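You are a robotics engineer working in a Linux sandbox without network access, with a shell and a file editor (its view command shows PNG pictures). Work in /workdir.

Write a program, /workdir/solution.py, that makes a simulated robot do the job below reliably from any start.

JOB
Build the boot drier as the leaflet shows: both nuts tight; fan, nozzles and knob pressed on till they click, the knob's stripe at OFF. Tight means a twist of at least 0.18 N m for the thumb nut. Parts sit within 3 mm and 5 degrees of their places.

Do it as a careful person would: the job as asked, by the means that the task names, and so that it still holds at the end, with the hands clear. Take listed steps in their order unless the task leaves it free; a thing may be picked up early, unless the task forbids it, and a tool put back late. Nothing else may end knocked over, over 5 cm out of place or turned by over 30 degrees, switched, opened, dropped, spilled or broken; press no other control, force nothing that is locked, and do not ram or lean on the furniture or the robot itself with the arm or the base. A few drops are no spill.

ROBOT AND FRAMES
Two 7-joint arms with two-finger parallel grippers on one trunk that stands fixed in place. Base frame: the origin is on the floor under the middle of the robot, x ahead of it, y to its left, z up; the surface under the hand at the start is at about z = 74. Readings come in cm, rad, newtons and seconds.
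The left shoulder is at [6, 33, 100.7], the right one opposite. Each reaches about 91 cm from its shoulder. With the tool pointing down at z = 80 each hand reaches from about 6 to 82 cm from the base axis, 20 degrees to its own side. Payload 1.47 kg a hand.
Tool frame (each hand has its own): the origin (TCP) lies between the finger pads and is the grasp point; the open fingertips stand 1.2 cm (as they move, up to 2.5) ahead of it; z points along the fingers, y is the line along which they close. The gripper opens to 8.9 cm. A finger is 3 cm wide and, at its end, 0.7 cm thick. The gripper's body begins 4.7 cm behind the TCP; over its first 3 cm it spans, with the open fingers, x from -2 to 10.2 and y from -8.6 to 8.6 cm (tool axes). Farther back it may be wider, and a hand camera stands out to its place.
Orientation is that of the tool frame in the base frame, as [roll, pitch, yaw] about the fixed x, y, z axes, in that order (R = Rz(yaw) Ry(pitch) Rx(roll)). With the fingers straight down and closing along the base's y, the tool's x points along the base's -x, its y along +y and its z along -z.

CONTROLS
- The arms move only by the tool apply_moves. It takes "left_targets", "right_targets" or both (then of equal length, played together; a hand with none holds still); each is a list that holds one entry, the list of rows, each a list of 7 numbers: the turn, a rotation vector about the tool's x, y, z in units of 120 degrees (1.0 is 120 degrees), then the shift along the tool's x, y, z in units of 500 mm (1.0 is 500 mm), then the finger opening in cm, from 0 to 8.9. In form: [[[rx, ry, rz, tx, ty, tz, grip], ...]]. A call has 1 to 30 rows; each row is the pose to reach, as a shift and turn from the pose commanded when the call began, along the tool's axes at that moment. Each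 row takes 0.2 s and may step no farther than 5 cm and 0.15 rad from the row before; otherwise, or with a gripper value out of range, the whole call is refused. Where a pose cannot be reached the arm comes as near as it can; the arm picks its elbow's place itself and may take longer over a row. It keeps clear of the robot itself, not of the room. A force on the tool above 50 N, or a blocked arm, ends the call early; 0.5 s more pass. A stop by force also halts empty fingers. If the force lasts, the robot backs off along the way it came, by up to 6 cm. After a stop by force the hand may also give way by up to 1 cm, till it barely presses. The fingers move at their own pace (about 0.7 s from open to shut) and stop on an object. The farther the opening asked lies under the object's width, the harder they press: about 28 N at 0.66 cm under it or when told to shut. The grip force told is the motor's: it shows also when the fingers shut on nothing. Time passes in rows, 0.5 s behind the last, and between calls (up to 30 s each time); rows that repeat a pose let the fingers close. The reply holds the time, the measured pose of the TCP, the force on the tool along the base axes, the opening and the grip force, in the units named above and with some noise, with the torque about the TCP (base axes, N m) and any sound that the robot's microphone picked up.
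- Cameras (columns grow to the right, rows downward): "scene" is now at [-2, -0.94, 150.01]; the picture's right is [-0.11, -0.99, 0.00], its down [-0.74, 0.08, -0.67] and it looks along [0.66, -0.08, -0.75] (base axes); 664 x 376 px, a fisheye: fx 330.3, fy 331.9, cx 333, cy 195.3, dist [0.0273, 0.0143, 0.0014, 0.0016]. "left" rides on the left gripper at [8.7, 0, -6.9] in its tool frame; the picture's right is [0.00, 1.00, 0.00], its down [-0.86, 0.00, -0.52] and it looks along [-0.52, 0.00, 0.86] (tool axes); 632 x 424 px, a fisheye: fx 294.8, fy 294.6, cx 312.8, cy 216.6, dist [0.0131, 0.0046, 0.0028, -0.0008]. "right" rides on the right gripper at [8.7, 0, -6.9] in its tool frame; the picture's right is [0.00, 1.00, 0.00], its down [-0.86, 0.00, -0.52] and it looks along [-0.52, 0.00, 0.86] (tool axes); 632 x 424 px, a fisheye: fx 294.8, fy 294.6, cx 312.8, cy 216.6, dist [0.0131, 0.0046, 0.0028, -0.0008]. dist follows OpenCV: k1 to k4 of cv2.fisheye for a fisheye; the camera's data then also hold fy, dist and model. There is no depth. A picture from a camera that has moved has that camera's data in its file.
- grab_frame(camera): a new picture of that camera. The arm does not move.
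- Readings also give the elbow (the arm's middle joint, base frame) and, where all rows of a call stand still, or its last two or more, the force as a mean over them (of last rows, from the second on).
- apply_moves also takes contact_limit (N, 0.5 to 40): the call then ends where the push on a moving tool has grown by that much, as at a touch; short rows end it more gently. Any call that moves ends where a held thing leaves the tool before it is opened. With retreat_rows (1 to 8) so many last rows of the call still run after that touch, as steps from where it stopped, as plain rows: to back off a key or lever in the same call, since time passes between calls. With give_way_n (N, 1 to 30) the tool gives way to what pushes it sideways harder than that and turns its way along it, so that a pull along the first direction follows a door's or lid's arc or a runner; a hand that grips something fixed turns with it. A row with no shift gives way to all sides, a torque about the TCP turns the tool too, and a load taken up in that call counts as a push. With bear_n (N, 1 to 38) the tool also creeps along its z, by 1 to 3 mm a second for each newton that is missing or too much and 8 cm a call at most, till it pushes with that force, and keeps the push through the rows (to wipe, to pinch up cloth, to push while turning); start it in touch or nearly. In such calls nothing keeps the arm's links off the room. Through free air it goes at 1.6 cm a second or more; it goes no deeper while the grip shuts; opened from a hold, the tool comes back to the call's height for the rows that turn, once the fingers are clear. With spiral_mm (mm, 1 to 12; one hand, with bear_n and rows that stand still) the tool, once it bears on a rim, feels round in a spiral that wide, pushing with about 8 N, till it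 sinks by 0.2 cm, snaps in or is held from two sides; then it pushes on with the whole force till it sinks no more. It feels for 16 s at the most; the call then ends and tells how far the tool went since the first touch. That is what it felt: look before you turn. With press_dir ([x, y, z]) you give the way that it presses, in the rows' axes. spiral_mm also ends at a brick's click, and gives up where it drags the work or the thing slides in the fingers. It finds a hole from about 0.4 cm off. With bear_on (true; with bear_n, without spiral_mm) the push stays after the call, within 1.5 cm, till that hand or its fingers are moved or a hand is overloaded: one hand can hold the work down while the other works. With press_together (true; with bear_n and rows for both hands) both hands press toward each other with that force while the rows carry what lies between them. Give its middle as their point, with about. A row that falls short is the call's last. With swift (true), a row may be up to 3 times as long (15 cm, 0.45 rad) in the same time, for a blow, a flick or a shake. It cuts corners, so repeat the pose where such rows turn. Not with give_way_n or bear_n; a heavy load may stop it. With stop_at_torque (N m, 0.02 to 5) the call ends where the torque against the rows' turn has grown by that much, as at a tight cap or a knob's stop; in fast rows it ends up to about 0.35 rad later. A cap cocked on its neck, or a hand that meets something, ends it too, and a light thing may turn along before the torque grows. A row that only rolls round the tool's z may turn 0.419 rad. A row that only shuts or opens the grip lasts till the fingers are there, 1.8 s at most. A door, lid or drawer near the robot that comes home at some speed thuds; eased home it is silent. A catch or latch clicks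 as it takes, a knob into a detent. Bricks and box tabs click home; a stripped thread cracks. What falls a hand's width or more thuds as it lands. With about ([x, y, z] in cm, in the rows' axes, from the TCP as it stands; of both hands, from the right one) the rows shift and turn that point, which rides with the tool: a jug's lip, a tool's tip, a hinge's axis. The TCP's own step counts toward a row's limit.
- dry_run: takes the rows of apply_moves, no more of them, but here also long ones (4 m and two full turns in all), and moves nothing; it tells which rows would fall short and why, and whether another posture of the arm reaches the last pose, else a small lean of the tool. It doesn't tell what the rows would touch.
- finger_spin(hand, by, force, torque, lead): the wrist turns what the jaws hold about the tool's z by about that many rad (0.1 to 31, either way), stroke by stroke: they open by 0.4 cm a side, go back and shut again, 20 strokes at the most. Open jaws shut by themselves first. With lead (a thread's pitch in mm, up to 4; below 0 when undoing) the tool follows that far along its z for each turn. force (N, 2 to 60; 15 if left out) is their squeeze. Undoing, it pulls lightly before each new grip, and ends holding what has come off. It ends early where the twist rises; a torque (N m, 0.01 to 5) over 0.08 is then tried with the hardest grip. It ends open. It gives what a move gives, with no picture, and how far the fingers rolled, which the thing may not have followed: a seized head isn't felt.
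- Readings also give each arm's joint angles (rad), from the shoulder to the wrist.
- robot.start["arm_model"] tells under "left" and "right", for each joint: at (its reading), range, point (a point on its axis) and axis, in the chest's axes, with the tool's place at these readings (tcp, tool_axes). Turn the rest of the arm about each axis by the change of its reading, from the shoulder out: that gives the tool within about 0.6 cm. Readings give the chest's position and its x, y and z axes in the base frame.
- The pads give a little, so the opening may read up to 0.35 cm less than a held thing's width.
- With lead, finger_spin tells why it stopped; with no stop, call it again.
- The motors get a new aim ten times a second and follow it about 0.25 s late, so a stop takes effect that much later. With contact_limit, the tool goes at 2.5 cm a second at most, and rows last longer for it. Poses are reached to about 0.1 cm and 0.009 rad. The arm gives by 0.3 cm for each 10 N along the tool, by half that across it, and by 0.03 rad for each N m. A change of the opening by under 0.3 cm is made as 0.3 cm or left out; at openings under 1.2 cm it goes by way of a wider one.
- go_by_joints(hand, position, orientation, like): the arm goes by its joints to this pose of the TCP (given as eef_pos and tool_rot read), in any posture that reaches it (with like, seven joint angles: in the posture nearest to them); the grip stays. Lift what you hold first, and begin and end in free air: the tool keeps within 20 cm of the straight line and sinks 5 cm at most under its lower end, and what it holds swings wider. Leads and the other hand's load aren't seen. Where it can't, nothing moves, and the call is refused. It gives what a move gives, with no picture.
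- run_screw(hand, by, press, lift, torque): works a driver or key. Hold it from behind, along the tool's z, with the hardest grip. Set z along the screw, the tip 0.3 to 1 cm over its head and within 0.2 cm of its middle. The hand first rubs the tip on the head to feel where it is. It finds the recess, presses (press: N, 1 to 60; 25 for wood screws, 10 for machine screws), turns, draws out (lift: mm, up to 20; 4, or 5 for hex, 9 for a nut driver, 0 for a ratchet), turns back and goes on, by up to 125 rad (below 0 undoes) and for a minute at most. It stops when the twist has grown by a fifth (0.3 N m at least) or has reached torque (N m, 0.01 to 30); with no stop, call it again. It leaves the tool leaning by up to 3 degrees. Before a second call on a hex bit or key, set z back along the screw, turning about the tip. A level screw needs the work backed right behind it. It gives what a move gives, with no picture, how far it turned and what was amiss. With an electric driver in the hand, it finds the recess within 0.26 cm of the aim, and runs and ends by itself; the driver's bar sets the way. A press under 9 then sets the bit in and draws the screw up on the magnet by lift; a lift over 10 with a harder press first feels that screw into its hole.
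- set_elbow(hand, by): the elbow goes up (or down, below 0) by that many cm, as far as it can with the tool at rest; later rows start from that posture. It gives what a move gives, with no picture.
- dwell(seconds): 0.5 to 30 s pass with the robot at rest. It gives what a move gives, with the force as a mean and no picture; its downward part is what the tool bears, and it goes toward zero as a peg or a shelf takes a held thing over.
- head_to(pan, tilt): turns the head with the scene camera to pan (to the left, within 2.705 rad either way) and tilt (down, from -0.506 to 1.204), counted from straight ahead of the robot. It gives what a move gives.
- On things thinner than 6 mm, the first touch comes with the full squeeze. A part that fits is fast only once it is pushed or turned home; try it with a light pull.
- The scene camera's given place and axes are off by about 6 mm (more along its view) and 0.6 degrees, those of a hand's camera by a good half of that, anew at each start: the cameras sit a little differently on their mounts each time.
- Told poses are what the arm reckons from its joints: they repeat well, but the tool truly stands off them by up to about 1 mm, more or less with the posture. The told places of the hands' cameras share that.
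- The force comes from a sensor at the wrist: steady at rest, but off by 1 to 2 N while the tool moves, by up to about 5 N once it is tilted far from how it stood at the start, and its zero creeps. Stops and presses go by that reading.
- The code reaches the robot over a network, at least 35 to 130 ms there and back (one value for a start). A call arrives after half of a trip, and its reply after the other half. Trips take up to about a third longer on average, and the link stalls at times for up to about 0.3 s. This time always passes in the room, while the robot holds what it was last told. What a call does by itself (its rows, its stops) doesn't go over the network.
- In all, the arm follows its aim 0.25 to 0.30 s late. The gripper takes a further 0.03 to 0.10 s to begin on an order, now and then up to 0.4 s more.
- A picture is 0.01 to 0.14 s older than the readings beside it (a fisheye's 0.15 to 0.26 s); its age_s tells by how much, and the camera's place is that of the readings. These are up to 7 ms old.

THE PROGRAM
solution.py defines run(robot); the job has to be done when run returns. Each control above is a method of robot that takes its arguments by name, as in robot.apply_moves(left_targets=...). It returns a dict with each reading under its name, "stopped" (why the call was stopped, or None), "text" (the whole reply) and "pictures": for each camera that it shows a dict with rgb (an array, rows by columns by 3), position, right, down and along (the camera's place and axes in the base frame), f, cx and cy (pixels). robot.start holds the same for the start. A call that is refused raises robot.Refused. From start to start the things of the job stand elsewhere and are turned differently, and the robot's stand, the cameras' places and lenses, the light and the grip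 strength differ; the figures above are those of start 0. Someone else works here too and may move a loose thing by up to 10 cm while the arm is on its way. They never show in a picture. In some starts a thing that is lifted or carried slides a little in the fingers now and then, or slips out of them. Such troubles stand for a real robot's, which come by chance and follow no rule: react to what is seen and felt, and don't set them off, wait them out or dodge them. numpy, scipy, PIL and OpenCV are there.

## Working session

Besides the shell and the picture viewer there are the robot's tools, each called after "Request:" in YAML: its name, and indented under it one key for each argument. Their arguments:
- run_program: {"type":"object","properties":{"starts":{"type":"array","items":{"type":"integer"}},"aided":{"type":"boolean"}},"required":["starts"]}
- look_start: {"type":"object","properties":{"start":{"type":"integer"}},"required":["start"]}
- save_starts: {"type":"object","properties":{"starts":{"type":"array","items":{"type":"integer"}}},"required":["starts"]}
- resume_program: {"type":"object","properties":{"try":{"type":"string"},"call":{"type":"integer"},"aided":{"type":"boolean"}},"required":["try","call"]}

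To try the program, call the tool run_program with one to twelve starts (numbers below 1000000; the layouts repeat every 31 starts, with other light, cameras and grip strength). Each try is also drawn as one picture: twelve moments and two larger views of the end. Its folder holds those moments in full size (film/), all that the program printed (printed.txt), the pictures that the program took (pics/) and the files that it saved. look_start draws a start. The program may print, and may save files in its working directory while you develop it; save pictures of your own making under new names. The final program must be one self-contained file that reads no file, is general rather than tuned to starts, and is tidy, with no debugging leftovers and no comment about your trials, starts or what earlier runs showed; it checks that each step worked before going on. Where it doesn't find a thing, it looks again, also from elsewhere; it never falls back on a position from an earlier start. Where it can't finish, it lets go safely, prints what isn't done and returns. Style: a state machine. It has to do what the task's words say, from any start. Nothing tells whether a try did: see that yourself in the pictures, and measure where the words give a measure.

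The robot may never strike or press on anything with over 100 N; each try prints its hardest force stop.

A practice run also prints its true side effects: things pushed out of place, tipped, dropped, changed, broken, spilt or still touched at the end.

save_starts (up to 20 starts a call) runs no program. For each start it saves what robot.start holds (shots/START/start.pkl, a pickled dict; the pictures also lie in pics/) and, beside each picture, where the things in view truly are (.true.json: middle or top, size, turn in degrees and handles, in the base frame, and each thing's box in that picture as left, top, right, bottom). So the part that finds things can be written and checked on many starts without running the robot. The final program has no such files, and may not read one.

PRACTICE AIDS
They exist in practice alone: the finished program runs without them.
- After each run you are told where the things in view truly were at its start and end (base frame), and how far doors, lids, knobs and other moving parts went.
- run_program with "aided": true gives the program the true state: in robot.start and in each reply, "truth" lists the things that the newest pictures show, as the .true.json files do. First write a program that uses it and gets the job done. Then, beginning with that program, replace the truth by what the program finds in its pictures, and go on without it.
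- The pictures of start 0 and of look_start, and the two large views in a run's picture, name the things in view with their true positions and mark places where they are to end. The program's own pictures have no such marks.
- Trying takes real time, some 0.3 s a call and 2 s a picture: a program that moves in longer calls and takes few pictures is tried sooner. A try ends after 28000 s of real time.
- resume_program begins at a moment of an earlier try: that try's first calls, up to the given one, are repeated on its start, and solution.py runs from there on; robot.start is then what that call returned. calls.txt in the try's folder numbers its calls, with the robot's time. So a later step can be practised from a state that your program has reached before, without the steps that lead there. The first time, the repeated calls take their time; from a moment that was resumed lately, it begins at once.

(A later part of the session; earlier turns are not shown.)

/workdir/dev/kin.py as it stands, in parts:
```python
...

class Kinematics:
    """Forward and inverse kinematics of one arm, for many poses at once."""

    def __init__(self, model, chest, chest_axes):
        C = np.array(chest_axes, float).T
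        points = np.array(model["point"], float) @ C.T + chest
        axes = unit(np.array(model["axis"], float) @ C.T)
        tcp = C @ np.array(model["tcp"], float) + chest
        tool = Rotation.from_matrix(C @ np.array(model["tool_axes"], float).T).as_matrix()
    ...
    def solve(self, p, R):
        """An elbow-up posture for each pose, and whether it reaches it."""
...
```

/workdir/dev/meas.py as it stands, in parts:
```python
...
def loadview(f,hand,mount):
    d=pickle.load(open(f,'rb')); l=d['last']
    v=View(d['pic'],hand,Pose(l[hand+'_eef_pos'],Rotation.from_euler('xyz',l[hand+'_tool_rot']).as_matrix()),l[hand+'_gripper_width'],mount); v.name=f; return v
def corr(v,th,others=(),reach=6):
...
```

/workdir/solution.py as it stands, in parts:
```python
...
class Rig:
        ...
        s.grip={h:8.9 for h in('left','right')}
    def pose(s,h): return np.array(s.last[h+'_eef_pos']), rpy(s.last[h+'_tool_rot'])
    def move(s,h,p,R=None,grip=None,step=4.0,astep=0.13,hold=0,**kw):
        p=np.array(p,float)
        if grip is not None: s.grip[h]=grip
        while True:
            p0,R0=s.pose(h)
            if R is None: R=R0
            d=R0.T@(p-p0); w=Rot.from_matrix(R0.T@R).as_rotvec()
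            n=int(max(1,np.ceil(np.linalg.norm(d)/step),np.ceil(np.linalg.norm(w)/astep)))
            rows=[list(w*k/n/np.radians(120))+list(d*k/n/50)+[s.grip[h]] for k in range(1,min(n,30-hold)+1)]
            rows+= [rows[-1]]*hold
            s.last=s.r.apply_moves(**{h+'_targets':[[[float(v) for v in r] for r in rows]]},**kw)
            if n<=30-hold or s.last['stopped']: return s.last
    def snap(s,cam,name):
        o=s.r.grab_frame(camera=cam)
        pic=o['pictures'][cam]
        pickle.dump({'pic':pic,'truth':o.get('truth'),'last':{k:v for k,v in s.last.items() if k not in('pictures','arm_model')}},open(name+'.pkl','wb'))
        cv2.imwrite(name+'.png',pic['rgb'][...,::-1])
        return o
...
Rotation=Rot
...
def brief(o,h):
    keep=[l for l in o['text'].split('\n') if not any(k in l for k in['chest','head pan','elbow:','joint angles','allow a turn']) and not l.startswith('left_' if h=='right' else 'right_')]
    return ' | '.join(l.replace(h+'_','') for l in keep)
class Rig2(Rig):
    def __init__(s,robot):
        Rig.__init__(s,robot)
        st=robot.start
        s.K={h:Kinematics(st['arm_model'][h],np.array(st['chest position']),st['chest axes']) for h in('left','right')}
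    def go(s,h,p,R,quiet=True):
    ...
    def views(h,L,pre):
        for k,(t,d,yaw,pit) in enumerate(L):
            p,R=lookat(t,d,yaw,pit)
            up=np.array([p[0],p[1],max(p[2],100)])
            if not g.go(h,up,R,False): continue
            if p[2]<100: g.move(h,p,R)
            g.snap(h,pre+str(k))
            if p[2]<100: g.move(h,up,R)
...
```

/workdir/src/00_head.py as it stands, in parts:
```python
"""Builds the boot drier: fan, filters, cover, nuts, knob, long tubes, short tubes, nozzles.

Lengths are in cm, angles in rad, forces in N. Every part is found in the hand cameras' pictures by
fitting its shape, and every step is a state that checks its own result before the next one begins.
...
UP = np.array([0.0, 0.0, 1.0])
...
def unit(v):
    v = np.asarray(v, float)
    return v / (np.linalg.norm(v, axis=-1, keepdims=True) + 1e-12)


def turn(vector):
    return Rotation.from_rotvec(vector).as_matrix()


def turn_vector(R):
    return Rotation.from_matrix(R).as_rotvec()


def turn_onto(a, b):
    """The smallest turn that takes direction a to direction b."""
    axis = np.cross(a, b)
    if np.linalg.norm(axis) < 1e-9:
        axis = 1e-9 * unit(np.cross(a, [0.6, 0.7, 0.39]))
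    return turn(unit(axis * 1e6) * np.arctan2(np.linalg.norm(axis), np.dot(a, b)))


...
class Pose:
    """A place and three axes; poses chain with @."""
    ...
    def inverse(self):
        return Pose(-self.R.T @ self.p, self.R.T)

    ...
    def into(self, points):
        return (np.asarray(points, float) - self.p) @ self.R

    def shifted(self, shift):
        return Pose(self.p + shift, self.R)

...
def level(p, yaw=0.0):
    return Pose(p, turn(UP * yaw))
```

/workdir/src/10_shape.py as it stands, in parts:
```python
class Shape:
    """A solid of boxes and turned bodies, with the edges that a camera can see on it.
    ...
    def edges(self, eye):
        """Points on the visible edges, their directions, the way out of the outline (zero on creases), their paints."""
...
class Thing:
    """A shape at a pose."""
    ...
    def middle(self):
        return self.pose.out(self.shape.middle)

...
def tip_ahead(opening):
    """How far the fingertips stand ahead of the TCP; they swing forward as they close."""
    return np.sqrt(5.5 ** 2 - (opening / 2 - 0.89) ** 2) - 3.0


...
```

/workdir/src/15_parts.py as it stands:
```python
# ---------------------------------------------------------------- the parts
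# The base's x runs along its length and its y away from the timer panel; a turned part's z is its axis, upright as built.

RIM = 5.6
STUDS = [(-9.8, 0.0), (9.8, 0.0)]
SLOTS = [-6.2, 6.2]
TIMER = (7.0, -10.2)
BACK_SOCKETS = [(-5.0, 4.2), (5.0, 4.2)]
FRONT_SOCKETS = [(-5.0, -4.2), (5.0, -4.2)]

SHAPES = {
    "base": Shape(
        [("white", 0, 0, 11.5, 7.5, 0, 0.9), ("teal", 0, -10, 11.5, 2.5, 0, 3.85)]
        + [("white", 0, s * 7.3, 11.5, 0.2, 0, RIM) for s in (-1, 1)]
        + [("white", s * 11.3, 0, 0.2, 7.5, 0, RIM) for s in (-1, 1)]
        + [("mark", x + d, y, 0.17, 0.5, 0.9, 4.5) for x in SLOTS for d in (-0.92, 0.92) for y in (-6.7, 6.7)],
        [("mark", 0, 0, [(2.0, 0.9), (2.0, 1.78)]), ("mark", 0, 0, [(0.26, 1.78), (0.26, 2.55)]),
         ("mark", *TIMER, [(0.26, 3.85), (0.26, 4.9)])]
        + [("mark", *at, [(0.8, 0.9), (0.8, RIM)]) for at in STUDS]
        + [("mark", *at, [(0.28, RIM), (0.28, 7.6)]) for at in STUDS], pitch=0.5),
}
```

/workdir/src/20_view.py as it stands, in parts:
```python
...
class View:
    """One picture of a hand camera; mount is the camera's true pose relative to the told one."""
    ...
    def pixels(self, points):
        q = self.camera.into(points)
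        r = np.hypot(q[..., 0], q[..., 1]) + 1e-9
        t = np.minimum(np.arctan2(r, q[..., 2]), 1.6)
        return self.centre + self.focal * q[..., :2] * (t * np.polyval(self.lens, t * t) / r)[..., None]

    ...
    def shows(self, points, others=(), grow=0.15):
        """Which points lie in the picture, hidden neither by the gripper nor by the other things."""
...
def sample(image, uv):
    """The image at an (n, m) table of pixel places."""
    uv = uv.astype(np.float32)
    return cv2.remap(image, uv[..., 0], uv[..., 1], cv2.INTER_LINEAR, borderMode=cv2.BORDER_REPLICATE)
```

View /workdir/pics/t.png

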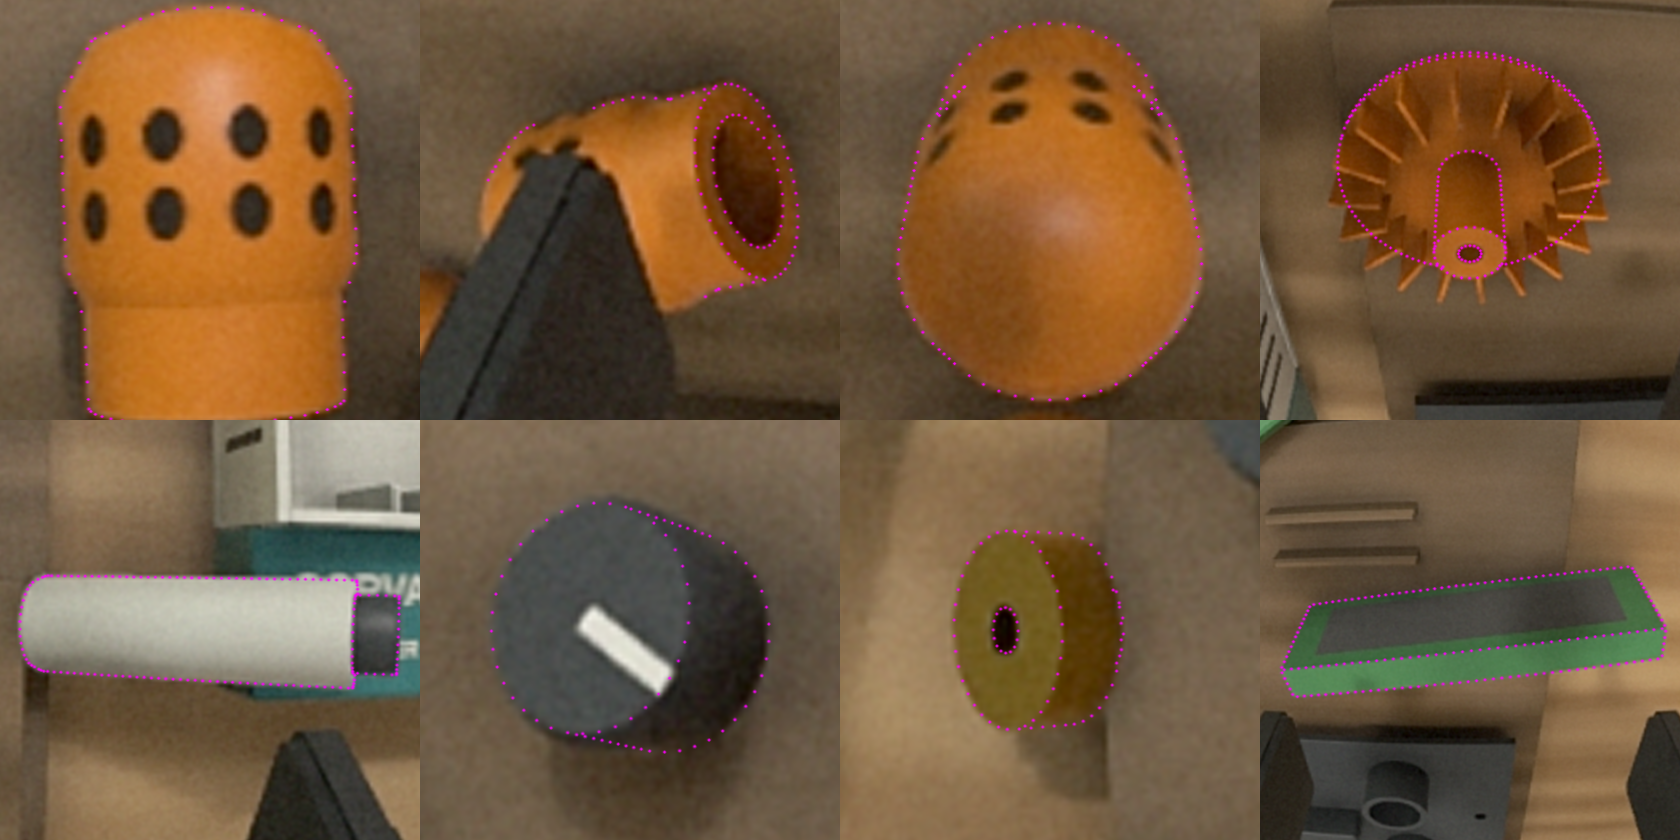

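View /workdir/pics/t2.png

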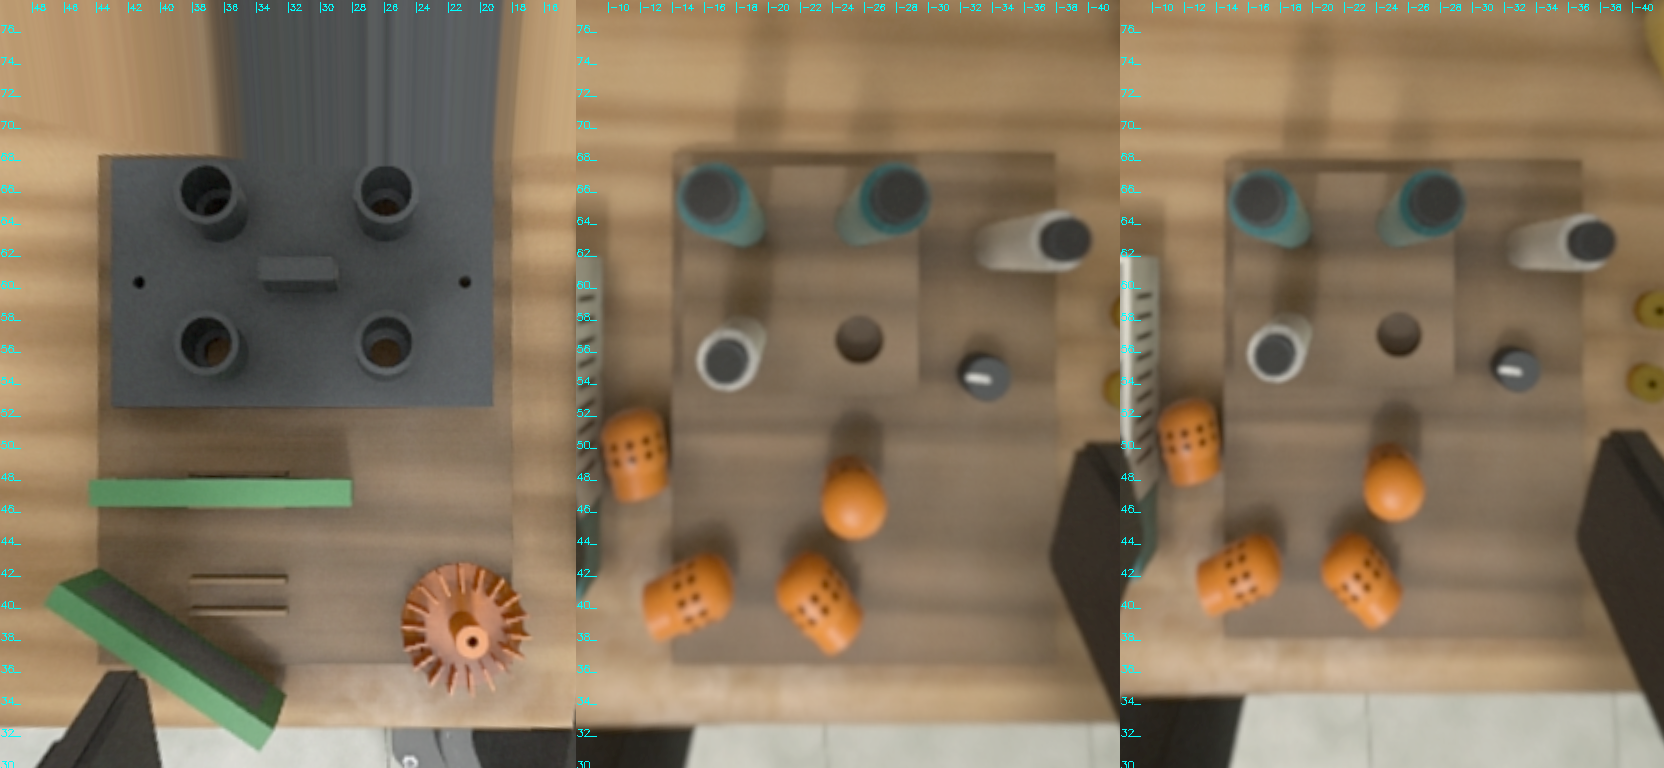

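```bash
cd /workdir
cat >> src/15_parts.py <<'E'


def tube_shape(paint, length):
    return Shape(turned=[(paint, 0, 0, [(1.27, 0), (1.39, 0.3), (1.39, length - 1.2)]),
                         ("dark", 0, 0, [(1.0, length - 1.2), (1.0, length)])])


SHAPES.update({
    "fan": Shape(turned=[("orange", 0, 0, [(3.8, 0), (3.8, 0.22)]), ("mark", 0, 0, [(0.89, 0.22), (0.89, 3.4)])],
                 rings=[(0, 0, 0.28, 3.4, 1)], pitch=0.2),
    "filter": Shape([("green", 0, 0, 0.7, 7.05, 0, 4.45)]),
    "cover": Shape([("dark", 0, 0, 11.5, 7.5, 0, 0.45), ("mark", 0, 0, 2.1, 0.65, 0.45, 2.55)],
                   [("mark", *at, [(1.78, 0.45), (1.78, 2.9)]) for at in BACK_SOCKETS + FRONT_SOCKETS],
                   [(*at, 1.41, 2.9, 1) for at in BACK_SOCKETS + FRONT_SOCKETS] + [(*at, 0.33, 0.45, 1) for at in STUDS],
                   pitch=0.4),
    "nut": Shape(turned=[("brass", 0, 0, [(0.7, 0), (0.7, 0.5)]), ("brass", 0, 0, [(1.27, 0.5), (1.27, 1.5)])],
                 rings=[(0, 0, 0.29, 1.5, 1), (0, 0, 0.29, 0, -1)], pitch=0.15),
    "knob": Shape(turned=[("dark", 0, 0, [(1.38, 0), (1.28, 2.0)])], pitch=0.15),
    "long tube": tube_shape("teal", 15.2),
    "short tube": tube_shape("white", 10.2),
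    "nozzle": Shape(turned=[("orange", 0, 0, [(1.6, 0), (1.6, 1.2), (1.8, 1.8), (1.8, 3.83), (1.4, 4.52), (0.7, 4.8)])],
                    rings=[(0, 0, 1.07, 0, -1)], pitch=0.2),
})


E
cat > src/30_fit.py <<'E'
def edge_evidence(view, thing, others, reach):
    """For each visible edge point of the thing: how its picture moves with it, and the edges seen across it."""
    points, along, outward, paint = thing.shape.edges(thing.pose.into(view.camera.p))
    points = thing.pose.out(points)
    seen = view.shows(points, others)
    if seen.sum() < 6:
        return None
    points, along, outward, paint = points[seen], along[seen], outward[seen], paint[seen]
    uv = view.pixels(points)
    slope = np.stack([view.pixels(points + 0.01 * e) - uv for e in np.eye(3)], 2) / 0.01
    tangent = unit((slope @ (along @ thing.pose.R.T)[..., None])[..., 0])
    normal = tangent[:, ::-1] * [1, -1]
    offsets = np.arange(-reach - 2, reach + 2.1, 0.5)
    line = uv[:, None] + offsets[:, None] * normal[:, None]
    colours = sum(sample(view.smooth, line + k * tangent[:, None]) for k in (-1.2, 0, 1.2)) / 3
    step = np.linalg.norm(colours[:, 2:] - colours[:, :-2], axis=2) / np.sqrt(colours[:, 1:-1].mean(2) / 100 + 0.1)
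    step = ndimage.gaussian_filter1d(step, 0.8, axis=1)
    a, b, c = step[:, :-2], step[:, 1:-1], step[:, 2:]
    peak = (b > a) & (b >= c)
    place = np.where(peak, offsets[2:-2] + 0.25 * (a - c) / np.minimum(a - 2 * b + c, -1e-6), 0)
    strength = peak * (b ** 2 / (b ** 2 + 64)) ** 2
    return points, (normal[..., None] * slope).sum(1), place, strength


def fit(views, thing, slack, others=(), widths=(3, 1.5, 1, 0.7), axes=np.eye(3), calibrate=False):
    """Moves the thing till its edges lie on those in the views; returns the share of its edges found.

    slack is how far it may shift along and turn about the axes. Each view may be a little off as well,
    and with calibrate the camera's mount is found in the same go.
    """
    first, mount = thing.pose, views[0].mount
    old_mount = Pose(mount.p, mount.R)
    wobble = [0.03] * 3 + [0.0008] * 3 if len(views) > 1 else [1e-5] * 6
    prior = 1 / np.r_[slack, [0.6] * 3 + [0.01] * 3 if calibrate else [1e-6] * 6, wobble * len(views)] ** 2
    total, support = np.zeros(len(prior)), 0.0
    for width in widths:
        table = []
        for k, view in enumerate(views):
            evidence = edge_evidence(view, thing, others, int(3 * width + 2))
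            if evidence is not None:
                points, push, place, strength = evidence
                camera, J = view.camera, np.zeros((len(points), len(prior)))
                J[:, :6] = np.hstack([push @ axes, np.cross(points - thing.middle, push) @ axes])
                J[:, 6:12] = -np.hstack([push @ camera.R, np.cross(points - camera.p, push) @ camera.R])
                J[:, 12 + 6 * k:18 + 6 * k] = J[:, 6:12]
                table.append((J, place + (J[:, :12] @ total[:12])[:, None], strength))
        if not table:
            return 0.0
        J, place, strength = (np.concatenate(c) for c in zip(*table))
        for _ in range(8):
            match = strength * np.exp(-0.5 * ((place - (J @ total)[:, None]) / width) ** 2)
            found = match.sum(1)
            weight = 0.3 * found / (found + 0.15) / max(1.0, width)
            wanted = (match * place).sum(1) / (found + 1e-9)
            total = np.linalg.solve(J.T @ (J * weight[:, None]) + np.diag(prior), J.T @ (weight * wanted))
        support = float(np.mean(found / (found + 0.15)))
        R = turn(axes @ total[3:6]) @ first.R
        thing.pose = Pose(first.out(thing.shape.middle) + axes @ total[:3] - R @ thing.shape.middle, R)
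        if calibrate:
            better = old_mount @ Pose(total[6:9], turn(total[9:12]))
            mount.p, mount.R = better.p, better.R
    return support


E
python3 - <<'E'
k=open('/workdir/dev/kin.py').read()
k=k[k.index('class Kinematics'):]
open('/workdir/src/50_kin.py','w').write('# ---------------------------------------------------------------- the arms\n\n'+k+'\n\n')
s=open('/workdir/src/10_shape.py').read()
open('/workdir/src/10_shape.py','w').write('PAINTS = ("mark", "white", "teal", "dark", "orange", "green", "brass", "wood")\n\n\n'+s)
E
cat > dev/exp.py <<'E'
import pickle,time
np.set_printoptions(precision=2,suppress=True,linewidth=200)
def down(yaw,pitch=0):
    a=np.radians(yaw); x=np.array([np.cos(a),np.sin(a),0])
    return np.stack([x,np.cross(-UP,x),-UP],1)@turn([0,np.radians(pitch),0])
CAMP=np.array([8.7,0,-6.9]); CAMA=np.array([-0.517,0,0.856])
def lookat(t,d,yaw,pitch):
    R=down(yaw,pitch); return Pose(np.array(t,float)-d*(R@CAMA)-R@CAMP,R)
NAMES={'boot drier base':'base','charcoal filter':'filter','drier cover':'cover','short air tube':'short tube','long air tube':'long tube','fan wheel':'fan','thumb nut':'nut','air nozzle':'nozzle','timer knob':'knob'}
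class H:
    n=0
    def __init__(s,robot,h):
        s.r,s.h,s.o=robot,h,robot.start; s.mount=Pose(); s.grip=8.9
        if s.o[h+'_grasp_force']>5: s.grip=0
        s.K=Kinematics(robot.start['arm_model'][h],np.array(robot.start['chest position']),robot.start['chest axes'])
    @property
    def pose(s): return Pose(s.o[s.h+'_eef_pos'],Rotation.from_euler('xyz',s.o[s.h+'_tool_rot']).as_matrix())
    @property
    def w(s): return s.o[s.h+'_gripper_width']
    def say(s,tag):
        h=s.h; keep=[l for l in s.o['text'].split('\n') if not any(k in l for k in['chest','head pan','elbow:','joint angles','allow a turn','tool_rot']) and not l.startswith('left_' if h=='right' else 'right_')]
        print('  ',tag,'|'.join(l.replace(h+'_','').replace('contact_force','F').replace('gripper_width','w').replace('grasp_force','g').replace('eef_pos','p').replace('moment','M').replace(': ',' ') for l in keep),s.o['stopped'] or '')
    def go(s,P):
        q,ok=s.K.solve(P.p,P.R)
        if not ok[0]: print('no ik',P.p)
        s.o=s.r.go_by_joints(hand=s.h,position=P.p.tolist(),orientation=Rotation.from_matrix(P.R).as_euler('xyz').tolist(),like=q[0].tolist())
    def move(s,P,grip=None,step=3.0,hold=0,tag=None,**kw):
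        if grip is not None: s.grip=grip
        d=s.pose.inverse()@P; w=turn_vector(d.R)
        n=int(max(1,np.ceil(np.linalg.norm(d.p)/step),np.ceil(np.linalg.norm(w)/.13)))
        rows=[list(w*k/n/np.radians(120))+list(d.p*k/n/50)+[s.grip] for k in range(1,n+1)]
        rows+=[rows[-1]]*hold
        s.o=s.r.apply_moves(**{s.h+'_targets':[np.array(rows).tolist()]},**kw)
        if tag: s.say(tag)
    def still(s,n=1,grip=None,tag=None,**kw):
        if grip is not None: s.grip=grip
        s.o=s.r.apply_moves(**{s.h+'_targets':[[[0.]*6+[s.grip]]*n]},**kw)
        if tag: s.say(tag)
    def exact(s,P,n=3):
        for k in range(n):
            s.move(P,hold=1); e=s.pose.p-P.p; a=turn_vector(s.pose.R@P.R.T)
            print('   exact',e,np.degrees(a))
            if np.abs(e[:2]).max()<.025 and np.abs(a).max()<.003: break
    def look(s,name=None):
        o=s.r.grab_frame(camera=s.h); s.truth=o.get('truth'); H.n+=1
        pickle.dump({'pic':o['pictures'][s.h],'truth':o.get('truth'),'last':{k:v for k,v in s.o.items() if k not in('pictures','arm_model')},'mount':(s.mount.p,s.mount.R)},open((name or 'v%03d'%H.n)+'.pkl','wb'))
        return View(o['pictures'][s.h],s.h,s.pose,s.w,s.mount)
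    def calibrate(s,base):
        V=[]
        for yaw,pit,d in[(0,10,24),(90,0,22),(-90,10,24)]:
            s.go(lookat(base.pose.p+[0,0,3],d,yaw,pit)); V.append(s.look())
        print('calib',fit(V,base,[.3,.3,1e-3,1e-4,1e-4,.03],widths=(6,4,3,2,1.5,1,.7),calibrate=True),base.pose.p,np.degrees(base.pose.yaw),s.mount.p.tolist(),turn_vector(s.mount.R).tolist())
    def pick(s,th,tip_z,yaw,width,pre=None,squeeze=0):
        R=down(yaw); c=th.pose.p
        s.go(Pose([c[0],c[1],max(94,th.middle[2]+14)],R)); s.move(Pose([c[0],c[1],tip_z+tip_ahead(width)+5],R),grip=8.9)
        v=s.look(); print('seen',th.kind,fit([v],th,[.3,.3,.01,.003,.003,.05]),th.pose.p,np.degrees(th.pose.yaw))
        c=th.pose.p
        if th.kind in('filter','cover'):
            y=np.degrees(th.pose.yaw)+(90 if th.kind=='filter' else 0); R=down(y+180*round((yaw-y)/180))
        G=Pose([c[0],c[1],tip_z+tip_ahead(width)],R)
        s.move(G.shifted(2*UP),grip=pre or width+2,hold=2); s.exact(G); s.still(grip=squeeze,tag='shut')
        s.rel=s.pose.inverse()@th.pose
        s.move(G.shifted(UP*(3 if 'tube' not in th.kind else 5)),step=1,tag='lift'); s.move(G.shifted(UP*12))
    def inhand(s,th,v,others=()):
        th.pose=v.tool@s.rel
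        sup=fit([v],th,[.2,.03,.1,.003,.03,.003],others,axes=v.tool.R); rel=v.tool.inverse()@th.pose
        print('inhand',th.kind,'%.2f'%sup,rel.p,'moved',rel.p-s.rel.p,np.degrees(turn_vector(rel.R@s.rel.R.T))); s.rel=rel
    def place(s,th,host,local,yaw,gap,hover=2.5,others=()):
        """bring th to gap above host@local"""
        R=down(yaw); goal=host.pose@local
        def tool(g):
            goal=host.pose@local
            if th.kind in('filter','cover','knob'): return (goal@s.rel.inverse()).shifted(UP*g)
            Rr=turn_onto(R@s.rel.z,UP)@R
            return Pose(goal.p-Rr@s.rel.p+UP*g,Rr)
        T=tool(gap+hover); s.go(Pose([T.p[0],T.p[1],max(T.p[2]+5,96)],T.R)); s.move(T)
        for k in range(2):
            v=s.look(); s.inhand(th,v); p0=host.pose.p
            print('host','%.2f'%fit([v],host,[.2,.2,.02,.001,.001,.01],[th]+list(others)),host.pose.p,host.pose.p-p0,np.degrees(host.pose.yaw))
            s.exact(tool(gap+.2))
        s.seat=tool(0); print('seat',s.seat.p)
        return s.seat
    def leave(s,opening,up=10):
        s.still(grip=opening,tag='open'); s.move(s.pose.shifted(up*UP))
def truth(lst,kind):
    out=[]
    for t in lst:
        if NAMES.get(t['name'])==kind:
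            P=level(t['centre'],np.radians(t['yaw'])); P=P@Pose(-SHAPES[kind].middle); out.append(Thing(kind,P))
    return out
E
cat > dev/mk.sh <<'E'
#!/bin/bash
cd /workdir; cat src/00_head.py src/10_shape.py src/15_parts.py src/20_view.py src/30_fit.py src/50_kin.py dev/exp.py $1 > solution.py; python3 -c "import solution"
E
chmod +x dev/mk.sh
cat > dev/e1.py <<'E'
def run(robot):
    L,R=H(robot,'left'),H(robot,'right'); T=robot.start['truth']
    base=truth(T,'base')[0]; base.pose.p[2]=74
    R.go(Pose([35,-50,110],down(0)))
    L.calibrate(base)
    fan=truth(T,'fan')[0]
    L.pick(fan,74.9+2.0,0,1.8,pre=3.0)
    seat=L.place(fan,base,Pose([0,0,1.78]),0,0.8)
    L.move(seat.shifted(-0.3*UP),contact_limit=3,step=.1,tag='touch')
    L.still(2,bear_n=25,spiral_mm=3,tag='spiral')
    L.still(2,tag='rest')
    L.leave(3.0); L.look('fan_done'); print(L.truth)
    for f,x in zip(truth(T,'filter'),SLOTS):
        L.pick(f,74.9+2.8,np.degrees(f.pose.yaw)+90,1.4,pre=3.5)
        loc=Pose([x,0,0.9]); Rr=(base.pose@loc@L.rel.inverse()).R
        if Rr[0,0]<0: loc=level([x,0,.9],np.pi)
        seat=L.place(f,base,loc,0,4.7,hover=1)
        L.move(seat.shifted(-0.5*UP),contact_limit=4,step=.3,tag='touch')
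        L.leave(2.6); L.look(); print([t for t in L.truth if 'filter' in t['name']])
    cover=truth(T,'cover')[0]
    L.pick(cover,75.7+0.8,90,1.3,pre=3.0)
    seat=L.place(cover,base,Pose([0,0,RIM]),0,2.0,hover=1)
    L.move(seat.shifted(-0.4*UP),contact_limit=4,step=.1,tag='touch')
    L.still(2,bear_n=10,spiral_mm=2,tag='spiral')
    L.leave(3.0); L.look('cover_done'); print([t for t in L.truth if 'cover' in t['name'] or 'base' in t['name']])
    L.go(Pose([40,45,110],down(0)))
E
dev/mk.sh dev/e1.py
```

```text
(no output)
```

Request:
run_program:
  starts: [11]
  aided: true

```text
start 11: the program ran to its end; ended at 171 s after 104 calls; force stops 0; side effects: none; picture: runs/006_start11/film.png
truly, at the start (base frame, cm): boot drier base middle [52.0, 2.0, 77.8], turned -90.0 degrees; charcoal filter middle [47.5, 35.0, 77.1], turned 0.0 degrees; charcoal filter middle [38.1, 38.3, 77.1], turned -34.0 degrees; drier cover middle [60.0, 31.0, 77.1], turned -90.0 degrees; short air tube middle [57.0, -18.5, 80.0], turned -90.0 degrees; long air tube middle [64.0, -18.5, 82.5], turned -90.0 degrees; short air tube middle [62.6, -34.1, 80.0], turned 35.0 degrees; long air tube middle [64.0, -25.5, 82.5], turned -90.0 degrees; fan wheel middle [39.1, 21.2, 76.6], turned 25.0 degrees; thumb nut middle [58.4, -42.7, 74.7], turned 4.0 degrees; thumb nut middle [53.6, -42.2, 74.7], turned -89.0 degrees; air nozzle middle [50.2, -12.0, 75.8], turned 101.0 degrees; air nozzle middle [42.0, -15.6, 76.7], turned 41.0 degrees; air nozzle middle [48.0, -25.0, 77.3], turned -90.0 degrees; air nozzle middle [41.8, -23.0, 76.7], turned -52.0 degrees; timer knob middle [54.7, -33.1, 75.9], turned -95.0 degrees
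truly, at the end (base frame, cm): boot drier base middle [51.8, 2.2, 77.8], turned -89.0 degrees; charcoal filter middle [54.2, 8.4, 77.1], turned -89.0 degrees; drier cover middle [54.3, 2.3, 81.0], turned -90.0 degrees; short air tube middle [57.0, -18.5, 80.0], turned -90.0 degrees; long air tube middle [64.0, -18.5, 82.5], turned -90.0 degrees; short air tube middle [62.6, -34.1, 80.0], turned 35.0 degrees; long air tube middle [64.0, -25.5, 82.5], turned -90.0 degrees; thumb nut middle [58.4, -42.7, 74.7], turned 4.0 degrees; thumb nut middle [53.6, -42.2, 74.7], turned -89.0 degrees; air nozzle middle [50.2, -12.0, 75.8], turned 101.0 degrees; air nozzle middle [42.0, -15.6, 76.7], turned 41.0 degrees; air nozzle middle [48.0, -25.0, 77.3], turned -90.0 degrees; air nozzle middle [41.8, -23.0, 76.7], turned -52.0 degrees; timer knob middle [54.7, -33.1, 75.9], turned -95.0 degrees; cover board middle [52.5, 31.0, 74.9], turned -90.0 degrees
 far along as the tool got
   open time 116.6|p [54.37, -4.14, 80.21]|F [0.2, 0.1, 0.1]|mean force [0.25, 0.08, 0.12]|M [-0.01, 0.02, 0.0]|w 2.6|g 0.0 
[{'name': 'charcoal filter', 'centre': [54.5, 8.2, 77.1], 'size': [1.4, 14.1, 4.5], 'yaw': -90.0, 'tilt': 0, 'foot_top_z': [74.9, 79.4]}, {'name': 'charcoal filter', 'centre': [54.4, -4.2, 77.1], 'size': [1.4, 14.1, 4.5], 'yaw': -90.0, 'tilt': 0, 'foot_top_z': [74.9, 79.4]}]
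seen cover 0.6217310834001276 [59.88 30.96 75.67] -89.93393469051571
   exact [ 0.04 -0.03  0.02] [ 0.   -0.21  0.06]
   exact [0.05 0.01 0.01] [-0.23  0.21  0.  ]
   exact [-0.1   0.01  0.03] [ 0.   -0.21  0.  ]
   shut time 127.5|p [59.78, 30.98, 79.02]|F [-0.1, 0.1, 0.4]|mean force [0.05, -0.14, 0.22]|M [-0.2, -0.14, 0.0]|w 1.41|g 27.7 
   lift time 128.7|p [59.89, 30.99, 81.92]|F [0.1, -0.1, -2.2]|M [0.02, 0.0, 0.01]|w 1.41|g 27.8 
inhand cover 0.71 [ 0.03 -0.1   3.25] moved [ 0.04 -0.18 -0.1 ] [ 0.1   0.07 -0.12]
host 0.85 [54.39  2.05 74.05] [ 0.04 -0.01 -0.  ] -89.76821092781717
   exact [-0.01  0.04 -0.01] [-0.   -0.33 -0.11]
   exact [ 0.02 -0.04 -0.02] [-0.12  0.19 -0.16]
   exact [0.02 0.06 0.05] [-0.12  0.19 -0.16]
inhand cover 0.71 [ 0.03 -0.12  3.24] moved [ 0.01 -0.02 -0.01] [-0.02 -0.    0.04]
host 0.85 [54.39  2.01 74.05] [ 0.   -0.05 -0.  ] -89.77063116231025
   exact [-0.04 -0.04 -0.  ] [-0.   -0.35  0.32]
   exact [ 0.07 -0.01  0.03] [ 0.39  0.28 -0.14]
   exact [-0.05 -0.02 -0.02] [-0.01 -0.35 -0.14]
seat [54.5   1.97 82.88]
   touch time 147.1|p [54.5, 1.99, 82.9]|F [0.4, 0.0, -1.8]|M [0.02, 0.06, 0.01]|w 1.41|g 27.6|stopped in row 26 (left hand) the force on the tool changed by as much as was asked; the commanded pose now lies on the row's line, as far along as the tool got stopped in row 26 (left hand): the force on the tool changed by as much as was asked; the commanded pose now lies on the row's line, as far along as the tool got
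   spiral time 164.3|p [54.28, 2.22, 82.81]|F [0.7, -1.9, 3.5]|mean force [-0.27, -1.39, 5.53]|M [-0.17, -0.04, 0.83]|w 1.55|g 28.3|the left tool went since the first touch [-0.24, 0.29, -0.09] 
   open time 165.8|p [54.28, 2.25, 82.81]|F [0.1, 0.1, 0.1]|mean force [0.31, -0.11, -0.43]|M [0.0, 0.01, 0.0]|w 3.0|g 0.1 
[{'name': 'boot drier base', 'centre': [51.8, 2.2, 77.8], 'size': [23.0, 20.0, 7.6], 'yaw': -89.0, 'tilt': 0, 'foot_top_z': [74.0, 81.6]}, {'name': 'drier cover', 'centre': [54.3, 2.3, 81.0], 'size': [23.0, 15.0, 2.9], 'yaw': -90.0, 'tilt': 0, 'foot_top_z': [79.6, 82.5]}]
```

```bash
cd /workdir; sed 's/stopped in row \([0-9]*\) (left hand): .*//; s/the force on the tool changed by as much as was asked; the commanded pose now lies on the row.s line, as far along as the tool got/TOUCH/' runs/006_start11/printed.txt | head -75 | cut -c1-330 | grep -v "^\[{"; grep -o "{'name': 'fan[^}]*}" runs/006_start11/printed.txt
```

```text
calib 0.772934803784425 [54.42  2.07 74.  ] -89.98480807068523 [0.11998233096899132, 0.0108055460904479, -0.5562429687808448] [-0.002920988817151958, 0.005972375430254064, 5.927616604993399e-05]
seen fan 0.6995871218739655 [38.97 21.21 74.9 ] 25.002401906516763
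   exact [-0.03 -0.    0.02] [ 0.21 -0.11 -0.17]
   exact [ 0.08  0.04 -0.01] [-0.38  0.29  0.29]
   exact [-0.02 -0.01  0.01] [ 0.21 -0.12 -0.23]
   shut time 25.9|p [38.95, 21.2, 79.42]|F [0.0, 0.1, 0.2]|mean force [-0.03, 0.09, 0.46]|M [-0.01, 0.02, -0.01]|w 1.76|g 27.8 
   lift time 27.2|p [39.02, 21.15, 82.38]|F [0.1, 0.1, -0.2]|M [-0.01, 0.02, 0.0]|w 1.76|g 27.9 
inhand fan 0.64 [-0.05 -0.02  4.48] moved [-0.06 -0.02 -0.04] [ 0.04 -1.06  0.  ]
host 0.76 [54.39  2.05 74.  ] [-0.03 -0.02  0.  ] -89.94711933145321
   exact [-0.1   0.02 -0.06] [ 0.02 -0.24 -0.11]
   exact [ 0.04 -0.02  0.07] [ 0.02  0.44 -0.11]
   exact [-0.   -0.03  0.07] [ 0.14  0.04 -0.05]
inhand fan 0.63 [-0.1  -0.02  4.41] moved [-0.05  0.01 -0.06] [ 0.01 -0.53  0.  ]
host 0.76 [54.39  2.05 74.03] [-0.01  0.    0.02] -89.93036827598812
   exact [-0.06  0.01 -0.12] [-0.26  0.17  0.4 ]
   exact [-0.08  0.   -0.12] [-0.2  -0.   -0.23]
   exact [-0.03  0.    0.03] [ 0.43 -0.06 -0.27]
seat [54.35  2.02 80.22]
   touch time 42.1|p [54.49, 2.06, 80.56]|F [-0.4, -0.4, 0.3]|M [0.01, -0.03, 0.01]|w 1.76|g 27.8|stopped in row 12 (left hand) TOUCH 
   spiral time 58.9|p [54.3, 2.06, 80.17]|F [-0.6, 0.0, 0.7]|mean force [-1.68, -0.44, 8.95]|M [0.07, -0.01, -0.01]|w 1.72|g 28.3|the left tool went since the first touch [-0.18, 0.05, -0.32]|heard snap|stopped in row 2 (left hand) it sank and bears again, or is held from two sides; the commanded pose is now the measured one 
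   rest time 60.0|p [54.3, 2.06, 80.17]|F [0.1, -0.3, -0.1]|mean force [0.04, -0.23, -0.01]|M [0.07, 0.01, -0.02]|w 1.72|g 28.2 
   open time 61.0|p [54.3, 2.06, 80.17]|F [0.2, -0.2, -0.1]|mean force [0.08, -0.18, -0.12]|M [0.04, 0.02, 0.0]|w 3.04|g 0.0 
seen filter 0.7865087835176274 [47.37 34.97 74.88] 0.014454962032222586
   exact [ 0.01 -0.03 -0.05] [ 0.   -0.09  0.17]
   exact [ 0.   -0.02  0.05] [ 0.   -0.09  0.17]
   shut time 70.3|p [47.38, 34.95, 80.25]|F [0.2, -0.1, 0.0]|mean force [0.16, -0.05, 0.01]|M [0.02, 0.0, 0.01]|w 1.41|g 28.0 
   lift time 71.5|p [47.39, 35.02, 83.22]|F [0.5, 0.0, -0.4]|M [0.01, 0.06, 0.0]|w 1.41|g 27.6 
inhand filter 0.82 [-0.09 -0.04  5.28] moved [-0.11 -0.02 -0.09] [-0.12 -0.31 -0.12]
host 0.70 [54.26  2.15 73.95] [-0.12  0.1  -0.07] -89.78728305012179
   exact [-0.02 -0.02 -0.04] [ 0.22 -0.04 -0.37]
   exact [-0.02 -0.03 -0.04] [ 0.28 -0.03  0.14]
   exact [0.05 0.02 0.08] [-0.25 -0.15  0.14]
inhand filter 0.81 [-0.05 -0.05  5.25] moved [ 0.04 -0.   -0.03] [-0.06  0.03 -0.07]
host 0.71 [54.36  2.1  74.01] [ 0.09 -0.05  0.06] -89.79584582414375
   exact [ 0.05 -0.03  0.01] [-0.26  0.45 -0.3 ]
   exact [-0.06  0.01 -0.03] [0.32 0.05 0.22]
   exact [-0.06  0.07  0.04] [-0.15 -0.06 -0.3 ]
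seat [54.36  8.25 80.16]
   touch time 87.2|p [54.42, 8.24, 80.26]|F [0.2, 0.2, 0.4]|M [0.07, 0.1, -0.04]|w 1.41|g 28.1|stopped in row 19 (left hand) TOUCH 
   open time 88.3|p [54.42, 8.24, 80.25]|F [0.1, -0.3, 0.1]|mean force [0.08, -0.03, 0.17]|M [0.05, 0.01, 0.01]|w 2.6|g 0.2 
seen filter 0.7841305766693477 [37.97 38.32 74.88] -34.217224547355855
   exact [-0.01 -0.02  0.  ] [-0.04  0.14 -0.09]
   shut time 98.2|p [37.96, 38.3, 80.22]|F [-0.1, 0.3, 0.2]|mean force [-0.15, 0.25, 0.16]|M [-0.03, 0.0, 0.0]|w 1.41|g 28.3 
   lift time 99.5|p [38.01, 38.34, 83.21]|F [0.4, 0.1, -0.4]|M [-0.02, 0.05, 0.01]|w 1.41|g 27.9 
inhand filter 0.83 [-0.08 -0.01  5.25] moved [-0.12 -0.02 -0.09] [-0.11 -0.4   0.11]
host 0.66 [54.35  1.99 74.07] [-0.   -0.11  0.06] -89.89037167920918
   exact [-0.04  0.08 -0.02] [ 0.    0.14 -0.42]
   exact [ 0.01 -0.03 -0.04] [0.   0.14 0.16]
   exact [-0.   -0.03 -0.03] [0.   0.14 0.1 ]
inhand filter 0.79 [-0.04 -0.    5.2 ] moved [ 0.05  0.   -0.05] [-0.05  0.15  0.02]
host 0.66 [54.35  2.07 74.05] [ 0.    0.07 -0.02] -89.85875078433442
   exact [-0.03 -0.01  0.03] [-0.03 -0.02  0.1 ]
   exact [0.08 0.03 0.01] [-0.03 -0.02  0.1 ]
   exact [-0.01 -0.01  0.01] [ 0.09 -0.53 -0.47]
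seat [54.4  -4.16 80.15]
   touch time 115.6|p [54.37, -4.14, 80.22]|F [0.4, 0.0, 0.6]|M [0.02, 0.1, 0.0]|w 1.41|g 28.0|stopped in row 19 (left hand) TOUCH 
   open time 116.6|p [54.37, -4.14, 80.21]|F [0.2, 0.1, 0.1]|mean force [0.25, 0.08, 0.12]|M [-0.01, 0.02, 0.0]|w 2.6|g 0.0 
seen cover 0.6217310834001276 [59.88 30.96 75.67] -89.93393469051571
   exact [ 0.04 -0.03  0.02] [ 0.   -0.21  0.06]
   exact [0.05 0.01 0.01] [-0.23  0.21  0.  ]
   exact [-0.1   0.01  0.03] [ 0.   -0.21  0.  ]
   shut time 127.5|p [59.78, 30.98, 79.02]|F [-0.1, 0.1, 0.4]|mean force [0.05, -0.14, 0.22]|M [-0.2, -0.14, 0.0]|w 1.41|g 27.7 
   lift time 128.7|p [59.89, 30.99, 81.92]|F [0.1, -0.1, -2.2]|M [0.02, 0.0, 0.01]|w 1.41|g 27.8 
inhand cover 0.71 [ 0.03 -0.1   3.25] moved [ 0.04 -0.18 -0.1 ] [ 0.1   0.07 -0.12]
host 0.85 [54.39  2.05 74.05] [ 0.04 -0.01 -0.  ] -89.76821092781717
   exact [-0.01  0.04 -0.01] [-0.   -0.33 -0.11]
   exact [ 0.02 -0.04 -0.02] [-0.12  0.19 -0.16]
   exact [0.02 0.06 0.05] [-0.12  0.19 -0.16]
inhand cover 0.71 [ 0.03 -0.12  3.24] moved [ 0.01 -0.02 -0.01] [-0.02 -0.    0.04]
host 0.85 [54.39  2.01 74.05] [ 0.   -0.05 -0.  ] -89.77063116231025
   exact [-0.04 -0.04 -0.  ] [-0.   -0.35  0.32]
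   exact [ 0.07 -0.01  0.03] [ 0.39  0.28 -0.14]
{'name': 'fan wheel', 'centre': [54.5, 2.0, 77.5], 'size': [7.6, 7.2, 3.4], 'yaw': 33.0, 'tilt': 0, 'foot_top_z': [75.8, 79.2]}
```

```bash
cd /workdir && python3 - <<'E'
s=open('dev/exp.py').read()
s=s.replace("s.mount=Pose(); s.grip=8.9","s.mount=Pose(); s.grip=8.9; s.aim=s.pose")
s=s.replace("like=q[0].tolist())","like=q[0].tolist()); s.aim=P")
s=s.replace("d=s.pose.inverse()@P; w","d=s.aim.inverse()@P; w")
s=s.replace("""[np.array(rows).tolist()]},**kw)
""","""[np.array(rows).tolist()]},**kw)
        s.aim=s.pose if s.o['stopped'] or 'bear_n' in kw else P
""")
s=s.replace("""*n]},**kw)
""","""*n]},**kw)
        if s.o['stopped'] or 'bear_n' in kw: s.aim=s.pose
""")
s=s.replace("def exact(s,P,n=3)","def exact(s,P,n=1)")
s=s.replace(""" for l in keep),s.o['stopped'] or '')""",""" for l in keep).replace("the force on the tool changed by as much as was asked; the commanded pose now lies on the row's line, as far along as the tool got",'TOUCH'))""")
s=s.replace("def calibrate(s,base):","def calibrate(s,base,others=()):").replace("[.3,.3,1e-3,1e-4,1e-4,.03],widths","[.3,.3,1e-3,1e-4,1e-4,.03],others,widths")
s=s.replace("max(94,th.middle[2]+14)","max(100,th.middle[2]+16)").replace("max(T.p[2]+5,96)","max(T.p[2]+5,102)")
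open('dev/exp.py','w').write(s)
E
cat > dev/e2.py <<'E'
def show(R,word):
    R.look(); print([(t['centre'],t['yaw'],t['tilt']) for t in R.truth if word in t['name']])
def run(robot):
    L,R=H(robot,'left'),H(robot,'right')
    R.go(lookat([55,-28,75],38,0,15)); R.look(); T=R.truth
    base=Thing('base',level([54.3,2.2,74],np.radians(-89.3))); cover=Thing('cover',base.pose@Pose([0,0,RIM]))
    R.calibrate(base,[cover])
    for nut,at in zip(truth(T,'nut'),STUDS[::-1]):
        R.pick(nut,74+.55,0,2.5,pre=3.6)
        seat=R.place(nut,base,Pose([*at,RIM+.45]),0,1.55,hover=1.5,others=[cover])
        R.move(seat.shifted(0.3*UP),contact_limit=2,step=.1,tag='touch')
        for k in range(5):
            t=time.time(); R.o=robot.finger_spin(hand='right',by=20,force=15,torque=0.25,lead=1.0); R.aim=R.pose; R.say('spin wall %.0f'%(time.time()-t)); R.grip=R.w
            show(R,'nut')
            if 'twist' in R.o['text']: break
        R.leave(4); show(R,'nut')
    R.go(Pose([50,-30,105],down(0)))
E
dev/mk.sh dev/e2.py
```

```text
(no output)
```

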